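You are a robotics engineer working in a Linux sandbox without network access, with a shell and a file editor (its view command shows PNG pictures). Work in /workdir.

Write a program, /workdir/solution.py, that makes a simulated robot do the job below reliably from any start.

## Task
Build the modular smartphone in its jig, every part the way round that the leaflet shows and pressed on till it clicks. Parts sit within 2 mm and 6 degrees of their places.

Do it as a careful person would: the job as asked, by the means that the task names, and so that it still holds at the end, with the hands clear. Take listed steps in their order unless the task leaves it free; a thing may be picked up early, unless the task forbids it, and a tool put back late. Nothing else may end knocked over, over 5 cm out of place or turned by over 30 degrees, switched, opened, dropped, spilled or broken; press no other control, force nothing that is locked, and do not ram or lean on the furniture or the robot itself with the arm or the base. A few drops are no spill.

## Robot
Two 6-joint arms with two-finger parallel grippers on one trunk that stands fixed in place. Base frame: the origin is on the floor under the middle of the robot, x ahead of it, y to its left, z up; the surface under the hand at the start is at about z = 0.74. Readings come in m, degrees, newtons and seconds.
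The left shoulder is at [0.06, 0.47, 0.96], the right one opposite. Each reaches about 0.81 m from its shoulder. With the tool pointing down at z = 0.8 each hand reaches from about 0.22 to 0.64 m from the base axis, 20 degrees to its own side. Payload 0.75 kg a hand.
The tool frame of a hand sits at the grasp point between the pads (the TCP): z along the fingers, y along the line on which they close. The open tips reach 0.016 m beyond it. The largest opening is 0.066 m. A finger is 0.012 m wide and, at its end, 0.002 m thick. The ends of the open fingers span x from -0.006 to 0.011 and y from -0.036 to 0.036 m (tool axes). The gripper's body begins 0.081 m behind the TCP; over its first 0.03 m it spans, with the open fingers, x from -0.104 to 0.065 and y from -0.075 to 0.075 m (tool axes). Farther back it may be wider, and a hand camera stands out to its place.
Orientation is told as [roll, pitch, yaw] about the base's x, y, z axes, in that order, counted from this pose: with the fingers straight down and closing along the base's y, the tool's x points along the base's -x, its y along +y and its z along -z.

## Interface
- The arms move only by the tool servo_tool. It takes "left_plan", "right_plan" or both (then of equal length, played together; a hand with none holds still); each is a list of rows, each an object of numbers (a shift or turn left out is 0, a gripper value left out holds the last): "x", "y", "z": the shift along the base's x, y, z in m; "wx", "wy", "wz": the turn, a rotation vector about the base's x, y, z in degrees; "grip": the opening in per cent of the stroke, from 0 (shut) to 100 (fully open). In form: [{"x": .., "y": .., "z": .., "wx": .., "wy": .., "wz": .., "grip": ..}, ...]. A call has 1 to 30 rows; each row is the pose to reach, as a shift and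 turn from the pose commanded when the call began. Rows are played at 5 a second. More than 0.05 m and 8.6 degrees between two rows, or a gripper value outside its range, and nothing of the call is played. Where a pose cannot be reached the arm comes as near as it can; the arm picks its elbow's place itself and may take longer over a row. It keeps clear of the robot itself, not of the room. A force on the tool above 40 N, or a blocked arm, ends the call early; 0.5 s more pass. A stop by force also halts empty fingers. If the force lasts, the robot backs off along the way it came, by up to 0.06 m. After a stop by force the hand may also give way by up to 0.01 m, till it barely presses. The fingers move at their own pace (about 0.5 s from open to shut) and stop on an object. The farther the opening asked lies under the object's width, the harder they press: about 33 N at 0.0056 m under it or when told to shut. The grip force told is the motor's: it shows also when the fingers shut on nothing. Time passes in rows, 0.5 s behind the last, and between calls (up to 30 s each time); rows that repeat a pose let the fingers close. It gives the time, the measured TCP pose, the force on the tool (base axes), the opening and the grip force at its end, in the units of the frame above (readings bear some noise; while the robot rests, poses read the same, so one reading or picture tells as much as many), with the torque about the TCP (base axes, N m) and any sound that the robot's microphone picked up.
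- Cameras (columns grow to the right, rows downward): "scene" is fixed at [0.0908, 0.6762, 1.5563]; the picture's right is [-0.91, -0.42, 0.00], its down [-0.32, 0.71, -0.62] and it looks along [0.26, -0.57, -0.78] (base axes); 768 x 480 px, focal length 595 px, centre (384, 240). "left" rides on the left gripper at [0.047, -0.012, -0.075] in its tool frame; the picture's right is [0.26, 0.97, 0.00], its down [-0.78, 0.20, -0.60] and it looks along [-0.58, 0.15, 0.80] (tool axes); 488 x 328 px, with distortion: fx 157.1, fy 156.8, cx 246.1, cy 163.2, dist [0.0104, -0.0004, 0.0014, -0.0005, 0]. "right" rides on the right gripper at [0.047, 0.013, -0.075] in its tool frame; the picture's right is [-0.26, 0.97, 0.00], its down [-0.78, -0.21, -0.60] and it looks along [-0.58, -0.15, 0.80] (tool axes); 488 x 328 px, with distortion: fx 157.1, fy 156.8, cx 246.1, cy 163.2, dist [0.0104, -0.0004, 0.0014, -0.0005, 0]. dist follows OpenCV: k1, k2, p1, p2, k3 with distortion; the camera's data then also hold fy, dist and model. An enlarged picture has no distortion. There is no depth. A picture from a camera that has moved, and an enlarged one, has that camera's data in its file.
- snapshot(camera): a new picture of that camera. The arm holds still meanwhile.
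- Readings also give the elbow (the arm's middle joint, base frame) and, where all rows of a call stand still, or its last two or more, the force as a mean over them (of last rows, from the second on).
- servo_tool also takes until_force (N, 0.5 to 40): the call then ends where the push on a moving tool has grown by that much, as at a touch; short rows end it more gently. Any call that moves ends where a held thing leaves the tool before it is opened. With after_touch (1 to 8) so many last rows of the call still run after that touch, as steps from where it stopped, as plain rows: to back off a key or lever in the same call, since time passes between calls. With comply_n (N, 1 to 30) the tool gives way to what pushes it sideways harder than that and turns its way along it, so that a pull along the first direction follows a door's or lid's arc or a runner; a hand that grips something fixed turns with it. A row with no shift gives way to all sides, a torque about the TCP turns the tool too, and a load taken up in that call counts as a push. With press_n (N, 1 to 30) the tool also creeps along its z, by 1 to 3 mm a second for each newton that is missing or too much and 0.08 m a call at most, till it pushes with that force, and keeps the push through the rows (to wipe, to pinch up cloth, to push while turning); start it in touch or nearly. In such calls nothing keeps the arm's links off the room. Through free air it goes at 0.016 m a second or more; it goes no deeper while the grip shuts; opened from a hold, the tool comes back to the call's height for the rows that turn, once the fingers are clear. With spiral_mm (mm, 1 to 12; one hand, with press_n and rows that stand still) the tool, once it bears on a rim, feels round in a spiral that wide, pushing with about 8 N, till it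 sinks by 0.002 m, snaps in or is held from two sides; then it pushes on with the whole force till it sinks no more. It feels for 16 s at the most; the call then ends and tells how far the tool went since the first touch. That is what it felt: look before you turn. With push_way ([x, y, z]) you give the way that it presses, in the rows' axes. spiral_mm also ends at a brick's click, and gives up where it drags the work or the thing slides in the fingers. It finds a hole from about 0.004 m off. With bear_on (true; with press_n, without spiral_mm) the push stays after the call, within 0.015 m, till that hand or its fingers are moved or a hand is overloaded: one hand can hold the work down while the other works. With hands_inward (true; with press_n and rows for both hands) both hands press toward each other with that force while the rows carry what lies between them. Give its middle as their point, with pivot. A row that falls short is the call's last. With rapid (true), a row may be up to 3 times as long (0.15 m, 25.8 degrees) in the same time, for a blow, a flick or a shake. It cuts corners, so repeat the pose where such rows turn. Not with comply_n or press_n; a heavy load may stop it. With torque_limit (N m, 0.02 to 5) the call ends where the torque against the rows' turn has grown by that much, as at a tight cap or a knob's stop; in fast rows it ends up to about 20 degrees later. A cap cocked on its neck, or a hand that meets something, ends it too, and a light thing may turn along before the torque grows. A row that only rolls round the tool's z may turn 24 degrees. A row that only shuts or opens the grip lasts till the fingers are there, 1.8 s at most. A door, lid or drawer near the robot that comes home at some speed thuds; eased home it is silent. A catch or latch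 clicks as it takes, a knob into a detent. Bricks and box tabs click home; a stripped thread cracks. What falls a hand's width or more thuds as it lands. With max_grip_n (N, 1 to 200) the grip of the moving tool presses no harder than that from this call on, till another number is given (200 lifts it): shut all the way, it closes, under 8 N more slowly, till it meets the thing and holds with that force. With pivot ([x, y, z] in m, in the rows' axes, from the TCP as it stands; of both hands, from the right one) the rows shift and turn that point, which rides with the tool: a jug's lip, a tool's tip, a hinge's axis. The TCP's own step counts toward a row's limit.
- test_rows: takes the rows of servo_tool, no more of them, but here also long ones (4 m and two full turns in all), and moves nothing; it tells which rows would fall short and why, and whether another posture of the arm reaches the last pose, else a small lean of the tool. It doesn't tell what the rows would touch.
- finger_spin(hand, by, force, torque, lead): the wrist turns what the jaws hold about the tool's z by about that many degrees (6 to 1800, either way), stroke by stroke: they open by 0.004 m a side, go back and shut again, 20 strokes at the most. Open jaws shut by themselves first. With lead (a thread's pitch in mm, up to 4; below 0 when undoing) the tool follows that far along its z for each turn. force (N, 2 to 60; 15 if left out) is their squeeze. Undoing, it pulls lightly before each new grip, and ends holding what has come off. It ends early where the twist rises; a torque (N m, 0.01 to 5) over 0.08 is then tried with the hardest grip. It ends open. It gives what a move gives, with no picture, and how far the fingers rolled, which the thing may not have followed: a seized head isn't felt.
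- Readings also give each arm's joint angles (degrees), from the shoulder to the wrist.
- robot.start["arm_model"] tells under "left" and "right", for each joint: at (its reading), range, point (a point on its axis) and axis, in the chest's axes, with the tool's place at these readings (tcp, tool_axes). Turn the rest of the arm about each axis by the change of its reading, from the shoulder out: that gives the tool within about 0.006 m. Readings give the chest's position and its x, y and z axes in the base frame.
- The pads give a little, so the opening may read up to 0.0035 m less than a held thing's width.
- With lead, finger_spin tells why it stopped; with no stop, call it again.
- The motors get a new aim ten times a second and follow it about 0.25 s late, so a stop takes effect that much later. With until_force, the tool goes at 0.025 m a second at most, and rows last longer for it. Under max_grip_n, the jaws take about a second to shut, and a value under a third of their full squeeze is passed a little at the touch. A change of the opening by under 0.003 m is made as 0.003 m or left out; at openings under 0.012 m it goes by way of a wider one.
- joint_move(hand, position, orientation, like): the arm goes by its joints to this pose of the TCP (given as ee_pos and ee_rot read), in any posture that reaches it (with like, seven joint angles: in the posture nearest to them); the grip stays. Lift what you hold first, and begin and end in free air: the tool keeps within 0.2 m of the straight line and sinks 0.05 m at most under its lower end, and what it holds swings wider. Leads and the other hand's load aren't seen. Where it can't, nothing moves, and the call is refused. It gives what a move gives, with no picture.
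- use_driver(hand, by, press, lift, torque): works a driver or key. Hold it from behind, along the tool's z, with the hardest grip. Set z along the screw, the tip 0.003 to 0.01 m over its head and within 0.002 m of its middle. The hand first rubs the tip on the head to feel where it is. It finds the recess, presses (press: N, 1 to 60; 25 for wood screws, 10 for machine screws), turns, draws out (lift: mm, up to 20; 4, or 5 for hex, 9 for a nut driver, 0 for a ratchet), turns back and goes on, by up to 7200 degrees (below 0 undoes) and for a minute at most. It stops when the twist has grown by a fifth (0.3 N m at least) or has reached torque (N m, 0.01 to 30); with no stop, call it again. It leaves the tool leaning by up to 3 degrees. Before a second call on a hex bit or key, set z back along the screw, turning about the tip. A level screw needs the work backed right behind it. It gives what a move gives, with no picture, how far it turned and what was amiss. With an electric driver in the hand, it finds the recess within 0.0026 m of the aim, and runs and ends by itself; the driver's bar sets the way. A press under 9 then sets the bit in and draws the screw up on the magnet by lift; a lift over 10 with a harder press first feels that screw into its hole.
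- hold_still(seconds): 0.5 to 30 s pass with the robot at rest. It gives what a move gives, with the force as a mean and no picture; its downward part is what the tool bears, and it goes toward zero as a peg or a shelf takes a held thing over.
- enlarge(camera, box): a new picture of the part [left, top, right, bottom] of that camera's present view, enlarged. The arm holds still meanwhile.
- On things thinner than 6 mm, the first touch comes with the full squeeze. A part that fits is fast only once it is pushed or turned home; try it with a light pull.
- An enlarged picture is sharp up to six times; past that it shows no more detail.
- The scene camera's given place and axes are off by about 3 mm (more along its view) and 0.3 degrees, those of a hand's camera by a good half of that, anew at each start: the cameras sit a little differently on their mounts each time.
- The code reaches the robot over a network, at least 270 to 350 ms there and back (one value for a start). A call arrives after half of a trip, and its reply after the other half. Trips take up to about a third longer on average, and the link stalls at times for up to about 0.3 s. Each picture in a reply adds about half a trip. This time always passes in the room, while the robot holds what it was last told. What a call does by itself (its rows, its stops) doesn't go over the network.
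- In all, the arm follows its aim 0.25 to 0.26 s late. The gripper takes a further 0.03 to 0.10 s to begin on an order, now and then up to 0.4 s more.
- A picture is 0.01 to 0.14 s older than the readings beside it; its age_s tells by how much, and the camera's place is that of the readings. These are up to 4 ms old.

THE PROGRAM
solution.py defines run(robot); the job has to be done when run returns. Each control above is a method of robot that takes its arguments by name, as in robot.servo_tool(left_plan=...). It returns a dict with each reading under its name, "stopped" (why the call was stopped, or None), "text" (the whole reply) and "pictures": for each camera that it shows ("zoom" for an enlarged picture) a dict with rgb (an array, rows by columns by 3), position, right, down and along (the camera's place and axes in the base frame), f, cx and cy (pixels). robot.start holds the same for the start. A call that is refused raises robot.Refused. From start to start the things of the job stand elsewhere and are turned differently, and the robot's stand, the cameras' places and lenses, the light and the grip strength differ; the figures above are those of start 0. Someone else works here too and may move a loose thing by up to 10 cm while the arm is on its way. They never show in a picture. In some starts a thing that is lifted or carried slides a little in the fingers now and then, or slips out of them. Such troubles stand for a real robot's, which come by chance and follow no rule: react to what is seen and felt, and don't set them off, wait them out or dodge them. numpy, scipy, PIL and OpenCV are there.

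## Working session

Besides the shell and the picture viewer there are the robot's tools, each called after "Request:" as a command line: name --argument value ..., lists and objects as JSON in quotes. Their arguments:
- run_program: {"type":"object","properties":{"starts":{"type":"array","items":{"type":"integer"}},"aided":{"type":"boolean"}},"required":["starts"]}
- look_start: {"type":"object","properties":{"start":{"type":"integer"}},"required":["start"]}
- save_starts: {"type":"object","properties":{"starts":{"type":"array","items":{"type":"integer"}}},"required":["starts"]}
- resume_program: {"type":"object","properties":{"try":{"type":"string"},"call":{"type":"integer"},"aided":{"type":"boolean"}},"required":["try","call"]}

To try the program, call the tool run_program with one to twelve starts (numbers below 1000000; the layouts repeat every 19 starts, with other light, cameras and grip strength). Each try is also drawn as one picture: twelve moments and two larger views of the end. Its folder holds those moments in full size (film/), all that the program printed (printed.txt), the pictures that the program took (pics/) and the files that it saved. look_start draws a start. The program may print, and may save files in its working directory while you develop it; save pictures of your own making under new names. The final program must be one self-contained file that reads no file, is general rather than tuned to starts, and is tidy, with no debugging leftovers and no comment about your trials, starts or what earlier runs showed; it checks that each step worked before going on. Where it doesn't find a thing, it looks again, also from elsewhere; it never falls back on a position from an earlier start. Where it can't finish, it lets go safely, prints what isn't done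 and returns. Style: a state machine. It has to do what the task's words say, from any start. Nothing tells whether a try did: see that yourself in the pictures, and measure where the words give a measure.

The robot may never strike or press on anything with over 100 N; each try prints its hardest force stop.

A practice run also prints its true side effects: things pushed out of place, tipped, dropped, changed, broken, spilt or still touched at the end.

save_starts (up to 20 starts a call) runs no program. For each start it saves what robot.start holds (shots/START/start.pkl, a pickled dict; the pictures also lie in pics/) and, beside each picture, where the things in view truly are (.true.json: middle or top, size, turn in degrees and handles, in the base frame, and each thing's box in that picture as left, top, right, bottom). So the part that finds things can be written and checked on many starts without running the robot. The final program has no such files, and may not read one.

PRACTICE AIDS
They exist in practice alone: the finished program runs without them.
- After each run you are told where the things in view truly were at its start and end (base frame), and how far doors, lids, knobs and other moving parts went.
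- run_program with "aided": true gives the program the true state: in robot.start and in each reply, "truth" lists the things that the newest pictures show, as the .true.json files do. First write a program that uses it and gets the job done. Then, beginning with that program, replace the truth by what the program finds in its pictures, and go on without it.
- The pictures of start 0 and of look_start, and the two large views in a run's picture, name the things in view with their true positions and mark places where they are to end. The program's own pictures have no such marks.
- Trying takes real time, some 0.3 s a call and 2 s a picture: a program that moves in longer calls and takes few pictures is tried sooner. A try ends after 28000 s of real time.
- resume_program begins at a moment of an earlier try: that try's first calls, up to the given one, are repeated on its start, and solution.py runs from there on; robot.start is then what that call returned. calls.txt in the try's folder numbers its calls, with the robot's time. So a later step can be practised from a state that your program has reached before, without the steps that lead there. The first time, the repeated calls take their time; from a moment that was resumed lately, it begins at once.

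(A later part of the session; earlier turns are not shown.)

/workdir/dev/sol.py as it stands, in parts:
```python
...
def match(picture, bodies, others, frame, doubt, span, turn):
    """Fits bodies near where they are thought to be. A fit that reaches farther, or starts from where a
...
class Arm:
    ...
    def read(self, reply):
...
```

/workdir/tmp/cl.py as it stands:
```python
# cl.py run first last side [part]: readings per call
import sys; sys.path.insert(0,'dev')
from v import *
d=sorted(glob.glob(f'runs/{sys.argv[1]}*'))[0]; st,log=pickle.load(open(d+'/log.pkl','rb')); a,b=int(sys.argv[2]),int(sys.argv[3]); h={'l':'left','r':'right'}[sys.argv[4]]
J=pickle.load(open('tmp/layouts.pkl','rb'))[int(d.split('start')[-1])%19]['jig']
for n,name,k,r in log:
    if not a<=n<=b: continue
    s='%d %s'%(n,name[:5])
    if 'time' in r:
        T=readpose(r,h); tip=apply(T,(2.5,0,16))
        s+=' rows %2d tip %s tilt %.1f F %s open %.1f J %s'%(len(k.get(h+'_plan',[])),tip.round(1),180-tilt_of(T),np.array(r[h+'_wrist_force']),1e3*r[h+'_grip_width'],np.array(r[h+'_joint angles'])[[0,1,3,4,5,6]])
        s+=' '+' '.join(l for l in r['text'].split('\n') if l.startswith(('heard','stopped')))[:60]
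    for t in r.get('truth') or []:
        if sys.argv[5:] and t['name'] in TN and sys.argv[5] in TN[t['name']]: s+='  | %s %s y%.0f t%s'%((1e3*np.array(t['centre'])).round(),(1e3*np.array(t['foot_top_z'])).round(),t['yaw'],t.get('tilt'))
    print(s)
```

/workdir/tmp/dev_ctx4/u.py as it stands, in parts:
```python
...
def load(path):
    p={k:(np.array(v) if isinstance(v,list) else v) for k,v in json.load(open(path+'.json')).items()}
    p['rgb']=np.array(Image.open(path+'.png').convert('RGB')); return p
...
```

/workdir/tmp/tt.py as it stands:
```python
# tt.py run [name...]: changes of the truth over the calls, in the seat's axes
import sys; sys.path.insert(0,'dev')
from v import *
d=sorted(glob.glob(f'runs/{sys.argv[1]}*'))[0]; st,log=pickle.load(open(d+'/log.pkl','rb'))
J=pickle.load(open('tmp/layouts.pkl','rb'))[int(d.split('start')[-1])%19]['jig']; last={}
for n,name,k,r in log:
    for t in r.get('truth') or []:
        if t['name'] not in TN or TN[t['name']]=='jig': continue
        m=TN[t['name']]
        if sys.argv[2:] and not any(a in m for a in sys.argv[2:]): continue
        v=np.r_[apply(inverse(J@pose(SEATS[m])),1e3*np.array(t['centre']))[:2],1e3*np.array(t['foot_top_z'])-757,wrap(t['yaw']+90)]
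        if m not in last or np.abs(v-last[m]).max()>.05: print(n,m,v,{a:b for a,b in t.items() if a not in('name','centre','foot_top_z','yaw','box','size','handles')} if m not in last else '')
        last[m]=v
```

```bash
cd /workdir && python tmp/cl.py 025_start8 836 848 r vibr | cut -c1-200; python tmp/cl.py 025_start8 991 1004 r vibr | cut -c1-260;  grep -v "fit#" runs/025_start8/log.txt | cut -c1-140 | awk '/!! 1001/{f=1} f' | head -40
```

```text
836 enlar  | [500. -23. 762.] [759. 764.] y-90 t0
837 servo rows 30 tip [499.1 -18.4 795. ] tilt 12.8 F [ 3.1  2.8 -0.9] open 0.0 J [ 45.5  59.7  40.7   1.2  66.8 -25.8]   | [500. -23. 762.] [759. 764.] y-90 t0
838 servo rows 27 tip [501.  -14.9 782.7] tilt 14.3 F [-2.4 -4.1 -0.8] open 0.0 J [  47.3   59.3   44.3   -4.5   62.7 -157.1]   | [500. -23. 762.] [759. 764.] y-90 t0
839 enlar  | [500. -23. 762.] [759. 764.] y-90 t0
840 servo rows  9 tip [499.1 -14.  772.9] tilt 14.4 F [-0.8 -0.5 -0.9] open 0.0 J [  47.3   59.7   45.5   -4.    60.9 -158.1]   | [500. -23. 762.] [759. 764.] y-90 t0
841 servo rows 11 tip [499.2 -14.2 768.7] tilt 14.3 F [-3.4 -4.   1.1] open 0.0 J [  47.3   60.1   45.5   -4.1   60.5 -158.4]   | [500. -23. 762.] [759. 764.] y-89 t0
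842 servo rows  6 tip [497.7 -15.5 765.1] tilt 13.7 F [-2.  -2.1 10.5] open 0.0 J [  47.3   60.5   45.3   -3.9   61.  -158.4]   | [499. -23. 761.] [758. 765.] y-89 t9
843 servo rows  6 tip [497.7 -15.4 765. ] tilt 13.8 F [-0.5 -0.8 17.7] open 0.0 J [  47.3   60.4   45.5   -3.9   60.8 -158.4]   | [499. -23. 761.] [758. 764.] y-89 t8
844 servo rows  6 tip [497.8 -15.3 764.7] tilt 13.9 F [ 7.9  9.  24.1] open 0.0 J [  47.3   60.4   45.6   -4.    60.6 -158.4]   | [499. -23. 761.] [758. 764.] y-89 t7
845 servo rows  6 tip [497.5 -15.4 764.7] tilt 13.8 F [ 5.   4.6 27.9] open 0.0 J [  47.3   60.4   45.6   -3.9   60.6 -158.5]   | [499. -23. 761.] [758. 764.] y-89 t7
846 servo rows  6 tip [497.4 -15.4 764.5] tilt 13.8 F [ 7.4  7.8 31. ] open 0.0 J [  47.4   60.5   45.6   -4.    60.6 -158.5]   | [499. -23. 761.] [758. 764.] y-89 t7
847 servo rows  5 tip [497.4 -16.1 766.3] tilt 14.0 F [-1.8 -1.1  0.7] open 0.0 J [  47.4   59.9   46.3   -4.2   60.3 -158.4]   | [499. -23. 762.] [759. 765.] y-87 t8
848 servo rows  9 tip [497.9 -14.8 780.8] tilt 14.5 F [1.4 0.8 0.1] open 0.0 J [  47.4   58.4   46.5   -4.    61.  -158.8]   | [499. -23. 762.] [759. 764.] y-92 t0
991 enlar  | [499. -23. 762.] [759. 764.] y-178 t0
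992 servo rows 30 tip [498.  -21.4 789. ] tilt 13.0 F [ 8.   7.7 -1.9] open 0.0 J [ 45.3  59.   43.3   1.5  64.8 -25.7]   | [499. -23. 762.] [759. 764.] y-178 t0
993 servo rows 27 tip [500.5 -16.7 783. ] tilt 14.4 F [-3.3 -3.2 -1.1] open 0.0 J [  47.4   58.8   45.3   -4.9   62.2 -156.8]   | [499. -23. 762.] [759. 764.] y-178 t0
994 enlar  | [499. -23. 762.] [759. 764.] y-178 t0
995 servo rows  9 tip [499.2 -13.2 775. ] tilt 14.7 F [ 0.5  2.4 -0.4] open 0.0 J [  47.8   59.7   45.1   -5.4   61.3 -157.2]   | [499. -23. 762.] [759. 764.] y-178 t0
996 servo rows  6 tip [500.  -12.8 775.9] tilt 14.3 F [3.  3.7 0. ] open 0.0 J [  47.8   60.5   43.3   -5.4   62.8 -157.4]   | [499. -23. 762.] [759. 764.] y-178 t0
997 servo rows  6 tip [497.9 -14.5 771. ] tilt 13.2 F [1.6 1.8 0. ] open 0.0 J [  47.8   61.4   42.2   -5.4   64.1 -157.5]   | [499. -23. 762.] [759. 764.] y-178 t0
998 servo rows 11 tip [498.4 -13.9 766. ] tilt 13.0 F [5.7 6.2 2.1] open 0.0 J [  47.9   62.5   41.1   -5.4   64.5 -157.7]   | [499. -22. 762.] [759. 764.] y-179 t3
999 servo rows  6 tip [498.  -13.7 764.9] tilt 13.0 F [-0.1  0.2 11.5] open 0.0 J [  47.9   62.5   41.3   -5.4   64.2 -157.8]   | [499. -23. 761.] [758. 764.] y-180 t9
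1000 servo rows  6 tip [498.1 -13.6 764.6] tilt 13.1 F [ 6.8  6.1 20.1] open 0.0 J [  47.9   62.5   41.4   -5.4   64.1 -157.9]   | [499. -23. 761.] [758. 764.] y-180 t8
1001 servo rows  6 tip [491.  -13.8 764.1] tilt 11.6 F [-4.7 -3.   2.1] open 0.0 J [  48.3   62.6   40.9   -5.2   65.9 -158.2] stopped in row 6 (right hand): the force on the tool passed   | [500. -23. 762.] [759. 765.] y179 t8
1002 servo rows  3 tip [491.6 -11.5 764.7] tilt 12.0 F [2.2 2.2 1.8] open 6.1 J [  48.3   62.6   40.8   -4.9   65.5 -158.2]   | [500. -23. 762.] [759. 765.] y179 t6
1003 servo rows 15 tip [490.8 -12.3 782.4] tilt 12.4 F [ 7.1  7.3 -1.7] open 6.1 J [  48.3   60.1   42.4   -4.8   65.9 -158.2]   | [500. -23. 762.] [759. 764.] y178 t0
1004 servo rows 30 tip [490.2 -22.  806.8] tilt 12.8 F [ 3.9  5.2 -1.6] open 66.1 J [46.9 56.3 45.  -2.3 66.2  4.3]   | [500. -23. 762.] [759. 764.] y178 t0
   !! 1001 stopped in row 6 (right hand): the force on the tool passed its limit at 63 N (the readings are from after the stop); the command
    R press @1001 (3) [493.78 -20.64 762.37] Fz 29.3 open 0.0
   TROUBLE stopped in row 6 (right hand): the force on the tool passed its limit at 63 N (the readings are from after the stop); the command
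== recover ['vibration module'] @1001 t=2172
    R grip @1002 (1) [494.45 -18.29 762.83] Fz 2.5 open 6.1
== find ['vibration module'] @1003 t=2177
    R travel @1005 (2) [ 0.05 -1.57  5.16  0.07  0.38 -0.28] Fz -0.4 open 66.1
== plan ['vibration module'] @1008 t=2188
   route right tilt 16 width 11.0 cost 3.0 seat from [499.8  -22.24 757.7 ] yaw -92 tilt 3
== pick ['vibration module'] @1008 t=2188
    R travel @1009 (1) [ 1.44 -0.   -3.67 -0.4  -0.05 -0.18] Fz -0.2 open 20.5
    R settle @1012 (1) [ 0.    0.67  1.44 -0.28 -0.2   0.11] Fz -0.4 open 20.5
    R settle @1015 (2) [-0.05  0.28 -0.09  0.07 -0.04 -0.05] Fz -0.9 open 20.5
    R grip @1016 (1) [499.43 -19.12 763.18] Fz 0.0 open 9.9
== set_down ['vibration module'] @1018 t=2209
    R travel @1019 (1) [-2.49 -1.04 -1.74 -0.07  0.21  0.2 ] Fz 0.4 open 9.9
    R settle @1024 (3) [ 1.64  0.41 -0.1   0.31 -0.3  -0.23] Fz -0.7 open 9.9
    R land @1027 (1) [ 0.26  0.42  1.91 -0.01  0.05 -0.03] Fz 1.0 open 9.9
== release ['vibration module'] @1029 t=2225
    R grip @1030 (1) [500.65 -17.47 766.5 ] Fz 0.2 open 14.8
== inspect ['vibration module'] @1031 t=2230
    R travel @1032 (1) [-0.11  0.56 -0.99  0.2   0.08 -0.07] Fz -0.4 open 35.0
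   in seat [-0.59  1.65  2.66  0.04 -1.03  2.66]
== plan ['vibration module'] @1034 t=2232
   route right tilt 16 width 11.0 cost 2.2 seat from [501.01 -21.31 760.66] yaw -88 tilt 1
== pick ['vibration module'] @1034 t=2232
    R travel @1036 (2) [ 0.94 -1.89 -1.01 -0.3   0.17 -0.44] Fz -1.0 open 19.8
== plan ['vibration module'] @1038 t=2245
   route right tilt 16 width 11.0 cost 2.3 seat from [502.22 -21.75 761.73] yaw -87 tilt 11
== pick ['vibration module'] @1038 t=2245
    R travel @1040 (2) [ 0.93  1.64  1.88  0.56 -0.    0.08] Fz 0.2 open 19.8
== plan ['vibration module'] @1042 t=2258
   route right tilt 12 width 11.0 cost 2.9 seat from [501.77 -19.88 764.98] yaw -89 tilt 12
== pick ['vibration module'] @1042 t=2258
    R travel @1044 (2) [-0.35 -1.23 -3.05  0.    0.41  0.13] Fz -1.0 open 19.8
    R settle @1049 (3) [-0.14  0.57  0.95 -0.15  0.04 -0.01] Fz 0.6 open 19.8
    R settle @1060 (10) [ 1.11 -1.34  0.41 -0.1   0.46 -0.44] Fz 0.4 open 20.1
    R grip @1061 (1) [509.32 -27.2  761.91] Fz 1.5 open 9.9
== set_down ['vibration module'] @1063 t=2305
    R travel @1064 (1) [ 1.57 -0.96  4.51  0.12 -0.04 -0.15] Fz 0.7 open 9.9
```

```bash
cd /workdir && grep -v "fit#" runs/025_start14/log.txt | cut -c1-140 | awk '/plan \[.headph/{f=1} /plan \[.card/{f=0} f'
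```

```text
== plan ['headphone module'] @406 t=826
   route right tilt 0 width 14.0 cost 4.9 [278.53  24.48 740.  ] from [ 400.11 -243.97  752.  ] yaw -83 tilt 0
== pick ['headphone module'] @406 t=826
    L travel @407 (1) [-0.87 -1.5   2.14  0.05  0.19  0.42] Fz -0.5 open 35.0
    R travel @408 (1) [-1.7  -2.78 -2.75 -0.44  0.28  0.12] Fz -1.0 open 22.9
    R settle @411 (1) [ 1.21  1.44  0.3   0.36  0.76 -0.12] Fz -1.4 open 22.9
    R settle @416 (4) [-0.96 -0.28  0.52  0.03  0.36 -0.46] Fz -0.5 open 22.9
    R grip @417 (1) [ 401.01 -243.8   754.06] Fz -0.0 open 13.0
== set_down ['headphone module'] @419 t=857
    R travel @420 (1) [ 0.54 -0.24  0.2  -0.13  0.33 -0.2 ] Fz -1.4 open 13.0
    R settle @422 (1) [ 0.52  0.71  0.19 -0.21 -0.15 -0.21] Fz 0.0 open 13.0
    R land @424 (1) [-1.36 -0.29 -0.42 -0.06  0.13  0.22] Fz -1.1 open 13.0
== release ['headphone module'] @425 t=871
    R grip @426 (1) [277.43  23.57 742.84] Fz -0.7 open 18.0
== inspect ['headphone module'] @427 t=875
    R travel @428 (1) [-0.05  0.04 -0.11  0.01  0.01  0.03] Fz 0.2 open 35.0
   in seat [   3.33 -215.49  -18.55   -1.08   -0.91   97.11]
== plan ['headphone module'] @429 t=877
   route left tilt 16 width 14.0 cost 1.9 seat from [277.21  24.01 739.45] yaw 7 tilt 1
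== pick ['headphone module'] @429 t=877
    R travel @431 (2) [-1.02  0.34 -0.52 -0.08  0.24  0.27] Fz -0.7 open 35.0
    L travel @432 (1) [-0.42  3.48 -1.99  0.48  0.22 -0.07] Fz -0.7 open 22.9
    L settle @435 (2) [ 0.25  0.04  0.16  0.7   0.44 -0.13] Fz 0.3 open 22.9
    L settle @437 (1) [ 0.62 -0.44  0.33  0.13 -0.02 -0.04] Fz 3.8 open 22.9
    L grip @438 (1) [278.26  23.25 741.06] Fz 3.5 open 13.0
== set_down ['headphone module'] @440 t=906
    L travel @441 (1) [ 0.18  0.34 -0.88  0.14  0.33  0.06] Fz 0.1 open 13.0
    L settle @445 (2) [ 1.35 -0.8   0.78 -0.28 -0.45 -0.12] Fz -1.0 open 13.0
    L land @448 (1) [-0.95 -0.01 -0.83  0.12 -0.04 -0.07] Fz -1.9 open 13.0
    L land @450 (1) [-1.32 -0.21 -0.72  0.29 -0.26 -0.22] Fz -0.7 open 13.0
    L land @452 (1) [-1.07  0.06 -1.14  0.03  0.07 -0.09] Fz -1.1 open 13.0
    L land @454 (1) [-0.33 -0.91 -1.22  0.11 -0.14 -0.07] Fz -1.6 open 13.0
    L land @456 (1) [-1.03 -0.12 -1.42  0.2  -0.15 -0.24] Fz -0.3 open 13.0
    L land @458 (1) [-1.18 -0.29 -0.69  0.61  0.   -0.15] Fz -0.8 open 13.0
    L land @460 (1) [-0.75 -0.89 -1.14  0.22 -0.05 -0.15] Fz 0.7 open 13.0
    L land @462 (1) [-0.81 -0.27 -1.33  0.48 -0.29 -0.37] Fz -0.4 open 13.0
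    L land @464 (1) [-1.2  -0.26 -0.88  0.24  0.15  0.05] Fz -0.5 open 13.0
    L land @466 (1) [-0.82 -0.49 -1.32  0.29 -0.25 -0.12] Fz 1.1 open 13.0
   TROUBLE the part doesn't come down in its place
== recover ['headphone module'] @467 t=972
== put_aside ['headphone module'] @468 t=976
== set_down ['headphone module'] @468 t=976
    L travel @469 (1) [-0.55  1.23  3.83  0.13  0.05 -0.17] Fz -0.2 open 13.0
    L settle @473 (3) [ 0.11  0.47 -0.06  0.12 -0.17 -0.17] Fz 0.1 open 13.0
    L land @475 (1) [-0.54  0.61 -1.72  0.02 -0.16 -0.14] Fz 0.3 open 13.0
== release ['headphone module'] @476 t=994
    L grip @477 (1) [277.48  25.31 741.58] Fz -0.5 open 18.0
== inspect ['headphone module'] @478 t=999
    L travel @479 (1) [ 0.38  0.34 -2.59  0.09  0.05 -0.  ] Fz -1.4 open 35.0
   in seat [   2.46 -214.56  -19.55    0.19    0.46  126.27]
== plan ['headphone module'] @480 t=1001
   route left tilt 12 width 14.0 cost 2.1 seat from [278.14  24.88 738.45] yaw 36 tilt 0
== pick ['headphone module'] @480 t=1001
    L travel @481 (1) [-0.43 -0.37 -2.59 -0.1   0.03 -0.01] Fz -2.0 open 22.9
    L settle @484 (2) [-0.1   0.97  0.24  0.11  0.09 -0.17] Fz -0.5 open 22.9
    L settle @486 (1) [ 0.72  0.51 -0.25 -0.16 -0.12  0.14] Fz -0.7 open 22.9
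    L grip @487 (1) [276.78  27.21 741.57] Fz -0.2 open 13.0
== set_down ['headphone module'] @489 t=1016
    L travel @490 (1) [-0.52  0.89 -0.42  0.05  0.17  0.51] Fz -0.6 open 13.0
    L settle @495 (3) [-0.28 -0.12 -0.95 -0.26  0.05 -0.17] Fz -0.5 open 13.0
    L land @498 (1) [ 0.61 -0.6  -0.47 -0.41  0.07 -0.32] Fz -0.3 open 13.0
== release ['headphone module'] @500 t=1036
    L grip @501 (1) [495.14  28.6  762.25] Fz -0.4 open 18.0
== inspect ['headphone module'] @502 t=1042
    L travel @503 (1) [-0.2  -0.27 -3.48 -0.19  0.01 -0.34] Fz -0.4 open 35.0
   in seat [ 0.23  0.36  1.51  1.36 -0.15 -0.1 ]
== press ['headphone module'] @505 t=1044
    L travel @507 (2) [-0.33 -0.19  0.05 -0.02 -0.   -0.16] Fz -0.3 open 0.0
    L settle @509 (1) [ 0.28  0.13  1.02  0.27 -0.08 -0.22] Fz -0.5 open 0.0
    L land @510 (1) [ 1.28 -1.02  1.59  0.08 -0.38 -0.18] Fz 1.1 open 0.0
    L land @512 (1) [ 1.51 -1.13  1.71 -0.43 -0.71  0.05] Fz 0.5 open 0.0
    L land @514 (1) [ 0.61  0.16  1.9  -0.01 -0.42 -0.08] Fz 0.3 open 0.0
   !! 516 None ['heard: snap']
    L press @517 (3) [495.45  26.28 766.68] Fz -0.3 open 0.0
== inspect ['headphone module'] @518 t=1083
    L travel @519 (1) [ 1.58 -0.82  1.8  -0.25 -0.43  0.15] Fz -0.5 open 35.0
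   in seat [-0.07  0.12  0.85  1.69 -0.29 -0.74]
== plan ['headphone module'] @521 t=1085
== advance ['headphone module'] @521 t=1085
== plan ['socket board'] @521 t=1085
   route left tilt 12 width 28.0 cost 1.9 seat from [379.71 265.68 752.  ] yaw -102 tilt 0
== pick ['socket board'] @521 t=1085
    L travel @522 (1) [-1.59 -1.09  0.19  0.01  0.29 -0.12] Fz -0.9 open 38.1
    L settle @525 (1) [ 0.45  0.34  0.79  0.24  0.43 -0.14] Fz -0.9 open 38.1
    L settle @530 (4) [-0.03 -0.69  0.33 -0.16  0.26 -0.03] Fz 0.0 open 38.1
    L grip @531 (1) [378.52 263.24 754.81] Fz 0.2 open 27.0
== set_down ['socket board'] @533 t=1108
    L travel @534 (1) [ 0.21  1.07  0.47  0.03  0.16 -0.2 ] Fz 0.0 open 27.0
    L settle @537 (1) [ 1.04 -0.1   1.51  0.12 -0.15  0.24] Fz -0.6 open 27.0
    L land @540 (1) [ 0.36 -0.16  0.25 -0.22 -0.16  0.48] Fz 2.3 open 27.0
== release ['socket board'] @542 t=1122
    L grip @543 (1) [468.94  23.56 762.42] Fz 0.3 open 31.9
== inspect ['socket board'] @544 t=1128
    L travel @545 (1) [ 0.44  0.2  -1.27 -0.02 -0.09  0.42] Fz 0.0 open 35.0
   in seat [-0.39  0.05  1.44  0.14 -0.34  0.24]
== press ['socket board'] @547 t=1129
    L travel @548 (1) [-0.5   0.37 -0.69 -0.13  0.14 -0.02] Fz 0.3 open 0.0
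    L settle @556 (7) [-0.63  1.11 -1.9   0.05  0.15  0.  ] Fz -1.1 open 0.0
    L land @557 (1) [ 0.02 -0.38  1.37 -0.36  0.08  0.19] Fz 3.0 open 0.0
    L press @562 (5) [468.87  26.33 764.76] Fz 1.8 open 0.0
   TROUBLE no click
== recover ['socket board'] @563 t=1164
    L grip @564 (1) [467.03  27.92 773.57] Fz -0.4 open 5.9
== find ['socket board'] @565 t=1168
    L travel @566 (1) [ 0.21  1.94 -1.32  0.09  0.23  0.34] Fz -0.6 open 65.7
== plan ['socket board'] @570 t=1173
   route left tilt 12 width 28.0 cost 4.8 seat from [468.53  27.59 758.23] yaw -88 tilt 1
== pick ['socket board'] @570 t=1173
    L travel @571 (1) [-0.56 -1.48  1.71  0.2  -0.19 -0.29] Fz -0.7 open 36.9
    L settle @577 (4) [ 0.34 -0.86 -1.29 -0.06 -0.24  0.08] Fz -0.8 open 36.9
    L settle @588 (10) [ 1.64 -0.73  4.    0.41  0.73 -0.01] Fz 8.4 open 36.6
   TROUBLE the hand doesn't come to its place
== recover ['socket board'] @588 t=1216
    L grip @589 (1) [468.74  24.12 765.15] Fz 6.0 open 42.2
== find ['socket board'] @590 t=1221
    L travel @591 (1) [-0.8   1.56 -1.56  0.14  0.2   0.14] Fz -1.0 open 65.7
== plan ['socket board'] @595 t=1225
   route left tilt 12 width 28.0 cost 5.3 seat from [468.26  27.85 757.94] yaw -88 tilt 1
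== pick ['socket board'] @595 t=1225
    L travel @596 (1) [ 0.85 -1.52  0.7   0.06 -0.45 -0.09] Fz 0.2 open 36.6
    L settle @600 (2) [ 0.19 -0.06  0.82 -0.17 -0.09 -0.18] Fz -0.2 open 36.6
    L settle @611 (10) [ 0.17 -1.36  1.99  0.   -0.27 -0.32] Fz 9.1 open 36.3
   TROUBLE the hand doesn't come to its place
== recover ['socket board'] @611 t=1262
   !! 612 None ['heard: pop']
    L grip @612 (1) [466.6   21.35 762.86] Fz 6.3 open 41.8
== survey ['socket board'] @613 t=1268
    L travel @614 (1) [ 0.84  0.61  0.12  0.16 -0.08  0.05] Fz 2.1 open 42.5
    R travel @615 (1) [ 1.65  1.12 -1.27 -0.32 -0.37  0.09] Fz 0.4 open 35.0
    R travel @619 (1) [ 0.42 -0.25  2.75  0.13 -0.07  0.09] Fz 0.9 open 35.0
    L travel @620 (1) [-0.23  2.26  4.33  0.22 -0.25  0.16] Fz -0.9 open 66.0
    L travel @622 (1) [-1.58 -0.71 -7.25  0.18  0.35 -0.04] Fz -1.6 open 66.0
    L travel @624 (1) [ 0.38 -0.25  3.44 -0.55 -0.    0.1 ] Fz 0.1 open 66.0
    R travel @626 (2) [-1.42 -0.69 -1.99  0.08 -0.02 -0.07] Fz -1.5 open 66.0
    R travel @628 (1) [-0.48  2.36  1.17  0.28 -0.22 -0.22] Fz -1.2 open 66.0
== plan ['socket board'] @629 t=1320
   route left tilt 12 width 28.0 cost 4.7 seat from [468.74  26.92 758.47] yaw -88 tilt 1
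== pick ['socket board'] @629 t=1320
    R travel @631 (2) [ 0.79 -1.78  0.43 -0.27  0.06  0.05] Fz 0.1 open 66.0
    L travel @632 (1) [ 1.67 -0.59  0.65 -0.05 -0.22 -0.13] Fz 0.8 open 36.9
    L settle @635 (1) [-0.92  0.11 -0.19 -0.01  0.28 -0.11] Fz -1.1 open 36.9
   !! 643 None ['heard: snap']
    L settle @646 (10) [ 1.51 -1.39  3.47 -0.09  0.01  0.08] Fz 9.6 open 36.6
   TROUBLE the hand doesn't come to its place
== recover ['socket board'] @646 t=1362
    L grip @647 (1) [468.45  23.45 765.42] Fz 5.6 open 42.5
== plan ['socket board'] @648 t=1367
== advance ['socket board'] @648 t=1367
```

```bash
cd /workdir && python - <<'E'
import pickle,glob,re
for d in sorted(glob.glob('runs/025*')):
    st,log=pickle.load(open(d+'/log.pkl','rb')); txt=open(d+'/log.txt').read().split('\n')
    part={}; cur=None
    for l in txt:
        m=re.match(r"== (\w+) \['(.*)'\] @(\d+)",l)
        if m: part[int(m[3])]=(m[1],m[2])
    out=[]; prev=0
    for n,name,k,r in log:
        if 'time' not in r: continue
        h='left' if 'left_plan' in k else 'right'
        heard=[l for l in r['text'].split('\n') if l.startswith('heard')]
        if heard:
            s=part[max(a for a in part if a<n)]
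            out.append('%s/%s %s %.0f>%.0f'%(s[1][:6],s[0][:4],heard[0][7:] if heard[0]!='heard: snap' else '',prev,r[h+'_wrist_force'][2]))
        prev=r[h+'_wrist_force'][2]
    print(d,'; '.join(out))
E
grep -v "fit#" runs/025_start14/log.txt | cut -c1-140 | awk '/plan \[.back sh/{f=1} /plan \[.lens/{f=0} f' | head -40;  grep -v "fit#" runs/025_start18/log.txt | cut -c1-140 | awk '/plan \[.back sh/{f=1} f' | head -30
```

```text
runs/025_start12 batter/pres  -0>12; logic /pres  14>18; silver/pres  2>10; gold c/pres  12>20; earpie/pres  1>12; red ca/pres  -0>15; chip s/pres  1>11; vibrat/pres  0>15; headph/pres  0>11; socket/pres  2>13; card r/pres  -0>12; speake/pres  1>16; flex s/pres  -1>13; back s/pres  16>21; lens b/pres  18>24
runs/025_start14 batter/pres  15>20; logic /pres  13>21; silver/pres  0>16; gold c/pres  1>16; earpie/pres  0>13; red ca/pres  -0>14; chip s/pres  -0>14; vibrat/pres  0>15; headph/pres  12>19; socket/reco pop 9>6; socket/pick  7>7; card r/pres  1>15; speake/pres  13>22; flex s/pres  -0>14; flex s/pres pop 14>2; back s/pres snap, snap, snap 16>19; lens b/pres  16>23
runs/025_start18 batter/pres  20>27; logic /pres  12>22; silver/pres  0>10; gold c/pres  -0>11; earpie/pres  13>19; red ca/pres  12>16; chip s/pres  1>14; vibrat/pres  0>13; headph/pres  1>12; socket/pres  20>27; card r/pres  -0>14; speake/pres  12>18; flex s/pres  13>18
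runs/025_start8 batter/pres  -0>14; logic /pres  13>19; silver/pres  11>16; gold c/pres  20>27; earpie/pres  -0>12; red ca/pres  1>13; chip s/pres  0>15
== plan ['back shell'] @811 t=1701
   route left tilt 0 width 33.4 cost 0.3 seat from [341.72  61.57 740.32] yaw -99 tilt 1
== pick ['back shell'] @811 t=1701
    L travel @812 (1) [ 0.65  0.94 -0.59  0.22 -0.16 -0.15] Fz -0.2 open 41.8
    L settle @814 (1) [-0.3   0.29  1.52 -0.3   0.27 -0.09] Fz -1.1 open 41.8
    L settle @817 (2) [ 0.29 -0.7   0.58 -0.34  0.36  0.43] Fz 0.2 open 41.8
    L grip @818 (1) [341.52  54.28 755.63] Fz -0.1 open 32.5
== set_down ['back shell'] @820 t=1719
    L travel @821 (1) [ 0.21  0.65 -0.41  0.04  0.16  0.55] Fz -1.2 open 32.5
    L settle @825 (2) [ 0.08 -0.44  1.52  0.15 -0.32 -0.08] Fz -0.6 open 32.5
    L land @828 (1) [ 1.26 -1.15  7.57  0.04 -0.65 -0.05] Fz 9.9 open 32.5
    L land @830 (1) [ 1.25 -1.11  7.46  0.18 -0.63 -0.05] Fz 8.1 open 32.5
    L land @832 (1) [ 1.3  -1.14  7.48  0.06 -0.79 -0.15] Fz 8.0 open 32.5
    L land @834 (1) [ 1.26 -1.14  7.47  0.04 -0.66 -0.15] Fz 5.7 open 32.5
    L land @836 (1) [ 1.31 -1.1   7.36  0.16 -0.49 -0.15] Fz 9.5 open 32.5
    L land @838 (1) [ 1.43 -1.13  7.27  0.02 -0.52 -0.25] Fz 13.7 open 32.5
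    L land @840 (1) [ 1.42 -1.18  7.19 -0.07 -0.82 -0.25] Fz 10.8 open 32.5
    L land @842 (1) [ 1.4  -1.15  7.18 -0.01 -0.74 -0.35] Fz 10.2 open 32.5
    L land @844 (1) [ 1.48 -1.21  7.17  0.12 -0.72 -0.35] Fz 10.1 open 32.5
    L land @846 (1) [ 1.44 -1.12  7.07  0.1  -0.58 -0.25] Fz 11.7 open 32.5
   TROUBLE the part doesn't come down in its place
== recover ['back shell'] @847 t=1784
== put_aside ['back shell'] @848 t=1787
== set_down ['back shell'] @848 t=1787
    L travel @849 (1) [-0.98 -0.54 -6.48  0.36  0.12 -0.11] Fz -0.7 open 32.5
    L settle @851 (1) [-0.85 -0.64  0.49  0.06 -0.08  0.02] Fz -0.9 open 32.5
    L land @853 (1) [ 1.65 -1.77  5.63 -0.14 -0.52 -0.01] Fz 0.9 open 32.2
    L land @856 (1) [ 1.04 -3.01  6.04 -0.41 -0.74 -0.1 ] Fz 5.0 open 32.2
== release ['back shell'] @857 t=1804
    L grip @858 (1) [316.8   14.49 760.9 ] Fz 0.9 open 37.2
== inspect ['back shell'] @859 t=1809
    L travel @860 (1) [-0.13 -1.33 -0.35 -0.27  0.08  0.09] Fz -1.0 open 37.2
   in seat [  69.01 -150.13  -11.72   -0.06    0.45  -23.34]
== plan ['back shell'] @861 t=1811
   route left tilt 0 width 33.4 cost 0.3 seat from [318.58  20.98 746.68] yaw -113 tilt 0
== pick ['back shell'] @861 t=1811
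    L travel @862 (1) [-0.67  1.78 -0.72  0.35  0.23  0.2 ] Fz -0.3 open 42.2
    L settle @864 (1) [-0.72  0.61 -0.03  0.53  0.16  0.22] Fz -0.8 open 42.2
    L settle @867 (2) [ 0.81  0.3   0.39  0.07 -0.19  0.15] Fz -0.8 open 42.2
    L grip @868 (1) [316.38  17.42 763.03] Fz -0.4 open 32.5
== plan ['back shell'] @564 t=1130
   route left tilt 0 width 33.4 cost 0.4 seat from [229.56 231.52 740.59] yaw 76 tilt 1
== pick ['back shell'] @564 t=1130
    L travel @565 (1) [-0.61 -1.77  0.84 -0.13  0.2   0.32] Fz -1.1 open 42.2
    L settle @586 (20) [-2.41  4.51 22.49  1.53  0.54  0.03] Fz -1.4 open 42.2
   TROUBLE the hand doesn't come to its place
== recover ['back shell'] @586 t=1160
    L grip @587 (1) [225.47 242.62 788.21] Fz -0.7 open 47.9
== find ['back shell'] @588 t=1164
   !! 589 stopped in row 4 (left hand): the arm was blocked (hand on the robot's body); the commanded pose is now the measured one ["stopped
    L travel @589 (1) [  2.14  11.44 -12.43   1.16   1.34 -98.23] Fz -0.2 open 66.1
   TROUBLE stopped in row 4 (left hand): the arm was blocked (hand on the robot's body); the commanded pose is now the measured one
== recover ['back shell'] @589 t=1165
    L grip @590 (1) [229.32 242.62 794.47] Fz -0.1 open 66.1
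== find ['back shell'] @591 t=1169
    L travel @592 (1) [-0.75  1.89 -0.87  0.29 -0.04 -0.55] Fz -0.5 open 66.1
    R travel @593 (1) [ 1.75  0.1   0.05 -0.42 -0.11 -0.15] Fz -2.8 open 63.8
== plan ['back shell'] @595 t=1180
   route left tilt 0 width 33.4 cost 0.5 seat from [229.58 231.49 740.34] yaw 76 tilt 1
== pick ['back shell'] @595 t=1180
    R travel @596 (1) [-0.15  0.93  3.24  0.46 -0.46  0.3 ] Fz 0.3 open 63.8
    L travel @597 (1) [ 0.14 -5.97 16.61  0.49  0.68  7.1 ] Fz 2.3 open 42.2
    L settle @618 (20) [-0.55  0.16 22.4   1.53  0.82  7.05] Fz 0.7 open 42.2
   TROUBLE the hand doesn't come to its place
== recover ['back shell'] @618 t=1222
    L grip @619 (1) [228.58 237.58 788.3 ] Fz 0.7 open 47.9
== survey ['back shell'] @620 t=1226
    L travel @621 (1) [-1.41 -0.6  -3.25 -0.28 -0.08  0.34] Fz -0.2 open 47.9
    R travel @622 (1) [ 0.95 -4.32 -2.2  -0.61  0.3  -0.05] Fz -2.1 open 63.8
    L travel @630 (1) [-0.23  0.55  1.39 -0.02  0.15 -0.5 ] Fz -0.3 open 47.9
```

View /workdir/runs/025_start18/film.png

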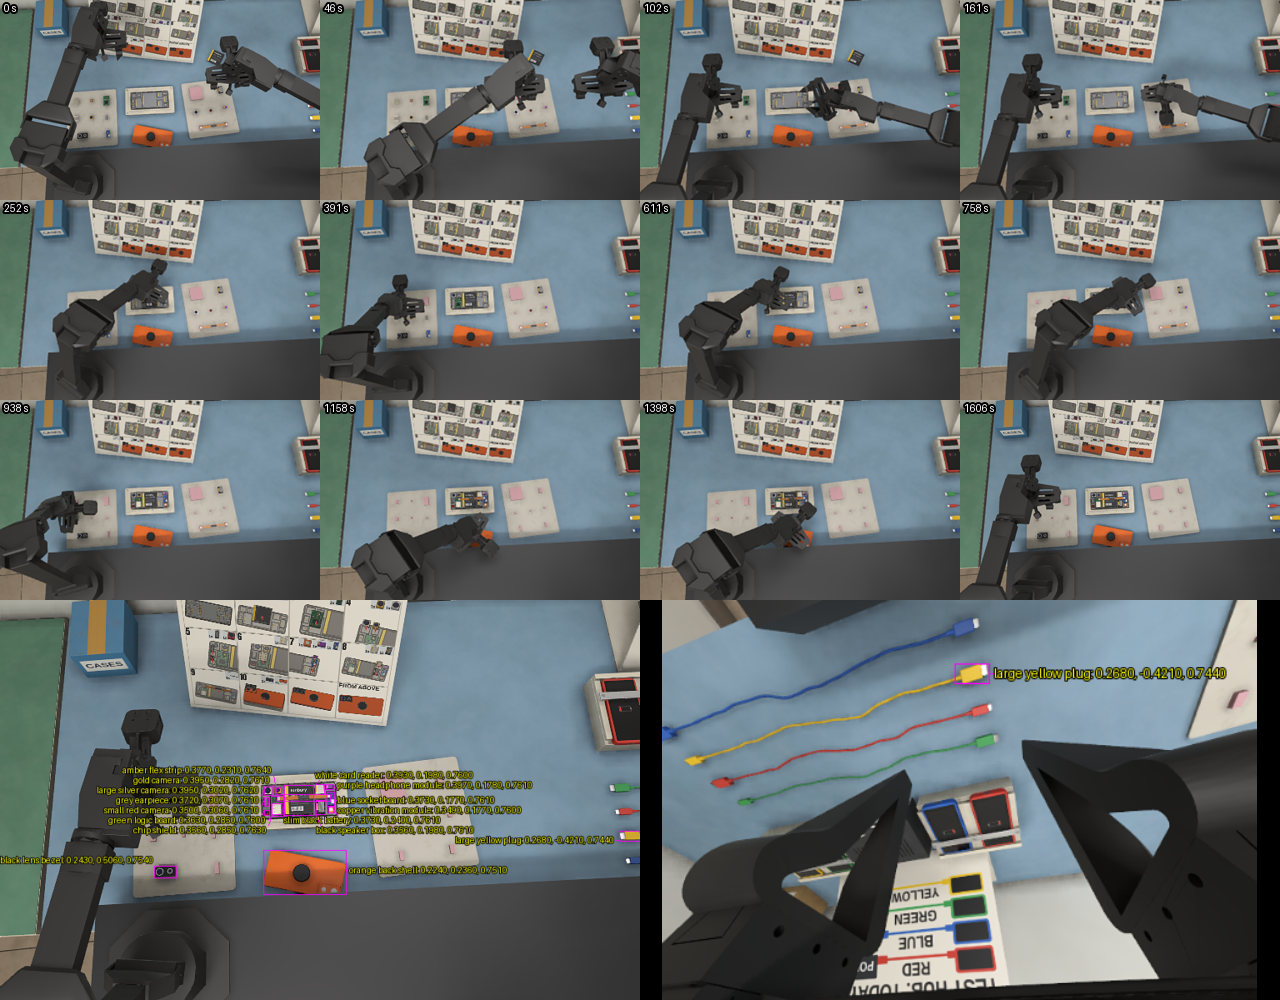

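```bash
cd /workdir && python tmp/cl.py 025_start18 565 570 l | cut -c1-200; python tmp/cl.py 025_start18 584 589 l | cut -c1-200; python - <<'E'
import pickle
st,log=pickle.load(open('/workdir/runs/025_start18/log.pkl','rb'))
for n,name,k,r in log:
    if n in (570,589): print(r['text'][:1500]); print()
E
python tmp/tt.py 025_start14 flex socket shell vibr head | awk '$1>560' | cut -c1-100 | head -90
```

```text
565 servo rows 24 tip [224.2 229.8 788.3] tilt 3.1 F [-0.3  1.3 -1.1] open 42.2 J [ 56.6   8.9 135.4  -1.2  32.7 -76.2] 
566 enlar
567 servo rows 13 tip [224.1 230.  788.3] tilt 3.0 F [ 0.6 -0.7 -0.5] open 42.2 J [ 56.6   8.9 135.4  -1.3  32.8 -76.3] 
568 servo rows 13 tip [220.8 235.5 788.1] tilt 1.4 F [ 0.1 -0.3 -1.5] open 42.2 J [ 56.6   8.9 135.4  -1.4  34.6 -76.3] 
569 servo rows 13 tip [220.8 235.4 788.1] tilt 1.4 F [ 1.4 -1.3 -1.2] open 42.2 J [ 56.7   8.9 135.4  -1.4  34.6 -76.3] 
570 servo rows 13 tip [220.7 235.4 788.2] tilt 1.4 F [ 1.  -1.4 -1.7] open 42.2 J [ 56.7   8.8 135.4  -1.4  34.6 -76.3] 
584 servo rows 14 tip [220.4 235.8 788.8] tilt 1.5 F [-0.3 -0.2 -1.1] open 42.2 J [ 56.7   8.7 135.5  -1.4  34.6 -76.4] 
585 servo rows 14 tip [220.4 235.8 788.8] tilt 1.5 F [ 0.7 -1.4 -1.4] open 42.2 J [ 56.7   8.7 135.5  -1.4  34.6 -76.4] 
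586 servo rows 14 tip [220.4 235.8 788.8] tilt 1.5 F [ 0.5 -0.9 -1.4] open 42.2 J [ 56.7   8.7 135.5  -1.4  34.6 -76.4] 
587 servo rows  3 tip [219.7 236.8 788.7] tilt 1.2 F [-1.3  0.3 -1.2] open 47.9 J [ 56.7   8.7 135.5  -1.4  35.  -76.4] 
588 servo rows  5 tip [219.1 237.7 790.4] tilt 1.0 F [ 1.3 -1.2 -1.3] open 47.9 J [ 56.7   8.3 135.4  -1.4  35.6 -76.4] 
589 servo rows 22 tip [223.7 236.8 795.1] tilt 1.5 F [ 0.1  0.5 -0.2] open 66.1 J [ 56.2   7.7 134.9  -1.8  36.3 -71. ] stopped in row 4 (left hand): the arm was blocked (hand on t
time: 1142.9
left_ee_pos: [0.2186, 0.2338, 0.8042]
left_ee_rot: [1.3, 0.5, -134.1]
left_wrist_force: [1.0, -1.4, -1.7]
left_wrist_torque: [0.01, 0.01, 0.0]
left_grip_width: 0.0422
left_grasp_force: 0.1
left_joint angles: [56.7, 8.8, 0.0, 135.4, -1.4, 34.6, -76.3]
left_elbow: [0.118, 0.3818, 1.247]
left hand out of reach, approached as far as the arm can: row 1 (row 1: the arm would meet the robot's body; short by 0.007 m and 2.0 degrees)
right_ee_pos: [0.2917, -0.4348, 0.9954]
right_ee_rot: [-0.6, -0.3, -1.6]
right_wrist_force: [0.5, 0.3, 0.7]
right_wrist_torque: [0.03, 0.02, 0.01]
right_grip_width: 0.0638
right_grasp_force: 0.1
right_joint angles: [9.2, -22.3, 0.0, 124.9, -0.6, 77.3, 11.0]
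right_elbow: [0.0021, -0.4789, 1.26]
left joints allow a turn about the tool's z of: [90.0, 0.0]
chest position: [-0.0001, -0.0001, 0.96]
chest axes: [[1.0, 0.0, 0.0], [0.0, 1.0, 0.0], [0.0, 0.0, 1.0]]

time: 1165.2
left_ee_pos: [0.2217, 0.235, 0.8111]
left_ee_rot: [1.4, 0.6, -128.6]
left_wrist_force: [0.1, 0.5, -0.2]
left_wrist_torque: [-0.05, -0.04, 0.03]
left_grip_width: 0.0661
left_grasp_force: 0.1
left_joint angles: [56.2, 7.7, 0.0, 134.9, -1.8, 36.3, -71.0]
left_elbow: [0.115, 0.3871, 1.2491]
right_ee_pos: [0.2917, -0.4348, 0.9954]
right_ee_rot: [-0.6, -0.3, -1.6]
right_wrist_force: [0.2, 0.6, 0.0]
right_wrist_torque: [-0.02, 0.03, 0.01]
right_grip_width: 0.0638
right_grasp_force: 0.0
right_joint angles: [9.2, -22.3, 0.0, 124.9, -0.6, 77.3, 11.0]
right_elbow: [0.0021, -0.4789, 1.26]
left joints allow a turn about the tool's z of: [100.0, 0.0]
chest position: [-0.0001, -0.0001, 0.96]
chest axes: [[1.0, 0.0, 0.0], [0.0, 1.0, 0.0], [0.0, 0.0, 1.0]]
stops so far: 1
stopped in row 4 (left hand): the arm was blocked (hand on the robot's body); the commanded pose is now the measured one

561 socket board [-0.5  0.   1.   8.   1. ] 
562 socket board [-0.5  0.   1.  10.   2. ] 
563 socket board [-0.5  0.   2.   8.   2. ] 
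586 headphone module [0.5 0.  1.  7.  0. ] 
587 headphone module [ 0.5  0.   1.   7.  -1. ] 
603 headphone module [-0.5  0.   1.   7.   0. ] 
612 socket board [-0.5  0.   2.   8.   1. ] 
612 headphone module [0.5 1.  2.  8.  0. ] 
637 headphone module [0.5 0.  2.  8.  1. ] 
638 headphone module [0.5 1.  2.  8.  1. ] 
639 headphone module [0.5 1.  2.  9.  0. ] 
640 headphone module [0.5 1.  2.  8.  1. ] 
641 headphone module [0.5 0.  1.  8.  1. ] 
643 headphone module [0.5 0.  1.  7.  1. ] 
731 socket board [-0.5  1.   2.   8.   1. ] 
744 socket board [-0.5  0.   2.   8.   1. ] 
761 flex strip [ 272.5 -147.8   -5.     1.     7. ] 
762 flex strip [ 272.5 -147.8    8.    14.     7. ] 
764 flex strip [ 106.5 -187.8    7.    13.    37. ] 
766 flex strip [ 103.5 -185.8   -9.    -2.    37. ] 
767 flex strip [ 105.5 -186.8  -10.    -3.    37. ] 
769 flex strip [ 103.5 -186.8  -17.   -11.    37. ] 
784 flex strip [ 103.5 -187.8  -17.   -11.    37. ] 
785 flex strip [ 104.5 -186.8   -5.     0.    37. ] 
787 flex strip [-0.5  3.2 32.  40.   0. ] 
789 flex strip [-0.5  3.2 32.  41.   0. ] 
790 flex strip [ 0.5  1.2  9.  18.   0. ] 
791 flex strip [ 1.5  0.2 11.  19.   0. ] 
794 socket board [-0.5  0.   2.   8.   0. ] 
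794 headphone module [-0.5  0.   1.   7.   1. ] 
794 flex strip [-0.5  0.2  6.  13.   0. ] 
795 flex strip [-0.5  0.2  6.  12.   0. ] 
797 flex strip [-0.5  0.2  6.  11.   0. ] 
805 flex strip [-0.5 -0.8  6.  11.   0. ] 
806 flex strip [-0.5  0.2  4.  11.   0. ] 
807 headphone module [0.5 0.  1.  7.  1. ] 
807 flex strip [ 0.5  0.2  5.  11.   0. ] 
808 flex strip [-0.5  0.2  6.  11.   0. ] 
819 back shell [  30. -126.   -6.   17.   -9.] 
821 back shell [ 0.  0. 26. 48.  1.] 
823 back shell [ 0.  0. 26. 49.  1.] 
824 back shell [ 6. -2.  6. 30.  0.] 
825 socket board [-0.5  0.   2.   8.  -1. ] 
825 flex strip [ 0.5  0.2  6.  11.   0. ] 
825 back shell [ 5. -1.  3. 30.  0.] 
828 socket board [-0.5  0.   2.   8.   0. ] 
828 back shell [ 7.  0.  1. 29.  1.] 
848 socket board [-0.5  0.   2.   8.  -1. ] 
848 flex strip [ 0.5  0.2  6.  11.  -1. ] 
848 back shell [ 4. -3. 14. 44.  1.] 
849 back shell [  70. -154.   -9.   21.  -22.] 
851 back shell [  70. -153.  -17.   10.  -23.] 
853 back shell [  72. -151.  -17.    5.  -22.] 
855 back shell [  70. -152.  -17.    8.  -23.] 
856 back shell [  73. -151.  -17.    5.  -23.] 
868 back shell [  72. -151.  -17.    6.  -23.] 
869 back shell [  73. -151.   -5.   18.  -23.] 
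871 back shell [ 6.  0. 17. 41.  0.] 
874 back shell [ 6.  0.  7. 30.  0.] 
875 back shell [ 6.  0.  5. 29.  0.] 
876 back shell [ 5. -1.  5. 29.  0.] 
878 socket board [-0.5  0.   2.   8.   0. ] 
878 flex strip [-0.5  0.2  6.  11.   0. ] 
878 back shell [ 4. -1.  1. 28.  0.] 
879 headphone module [-0.5  0.   1.   7.   1. ] 
879 back shell [ 2. -2.  5. 32.  1.] 
880 back shell [ 0.  0.  2. 27.  1.] 
883 back shell [ 0.  0.  7. 30.  0.] 
884 back shell [ 0. -1.  2. 25.  0.] 
885 back shell [-1. -1.  2. 25.  0.] 
886 back shell [-1. -1.  3. 25.  0.] 
887 back shell [ 0. -1.  8. 30.  0.] 
888 headphone module [0.5 0.  1.  7.  1. ] 
888 back shell [ 0.  0.  3. 26.  0.] 
889 headphone module [-0.5  0.   1.   7.   1. ] 
889 back shell [ 1.  0.  6. 29.  0.] 
890 socket board [-0.5  0.   2.   8.  -1. ] 
890 back shell [ 0. -1.  2. 25.  0.] 
891 back shell [ 0. -1.  5. 28.  0.] 
892 back shell [ 0.  0.  2. 24.  0.] 
893 back shell [ 0. -1.  8. 30.  0.] 
894 back shell [ 0. -1.  3. 26.  0.] 
897 back shell [ 1.  0.  6. 28.  0.] 
898 socket board [-0.5  0.   2.   8.   1. ] 
898 flex strip [ 0.5  0.2  6.  11.   0. ] 
898 back shell [ 0.  0.  2. 24.  0.] 
910 back shell [ 0. -1.  2. 24.  0.] 
911 vibration module [-0.  0.  1.  5. -2.] 
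911 flex strip [ 0.5  0.2  5.  11.   0. ] 
911 back shell [ 0.  0.  2. 24.  0.] 
```

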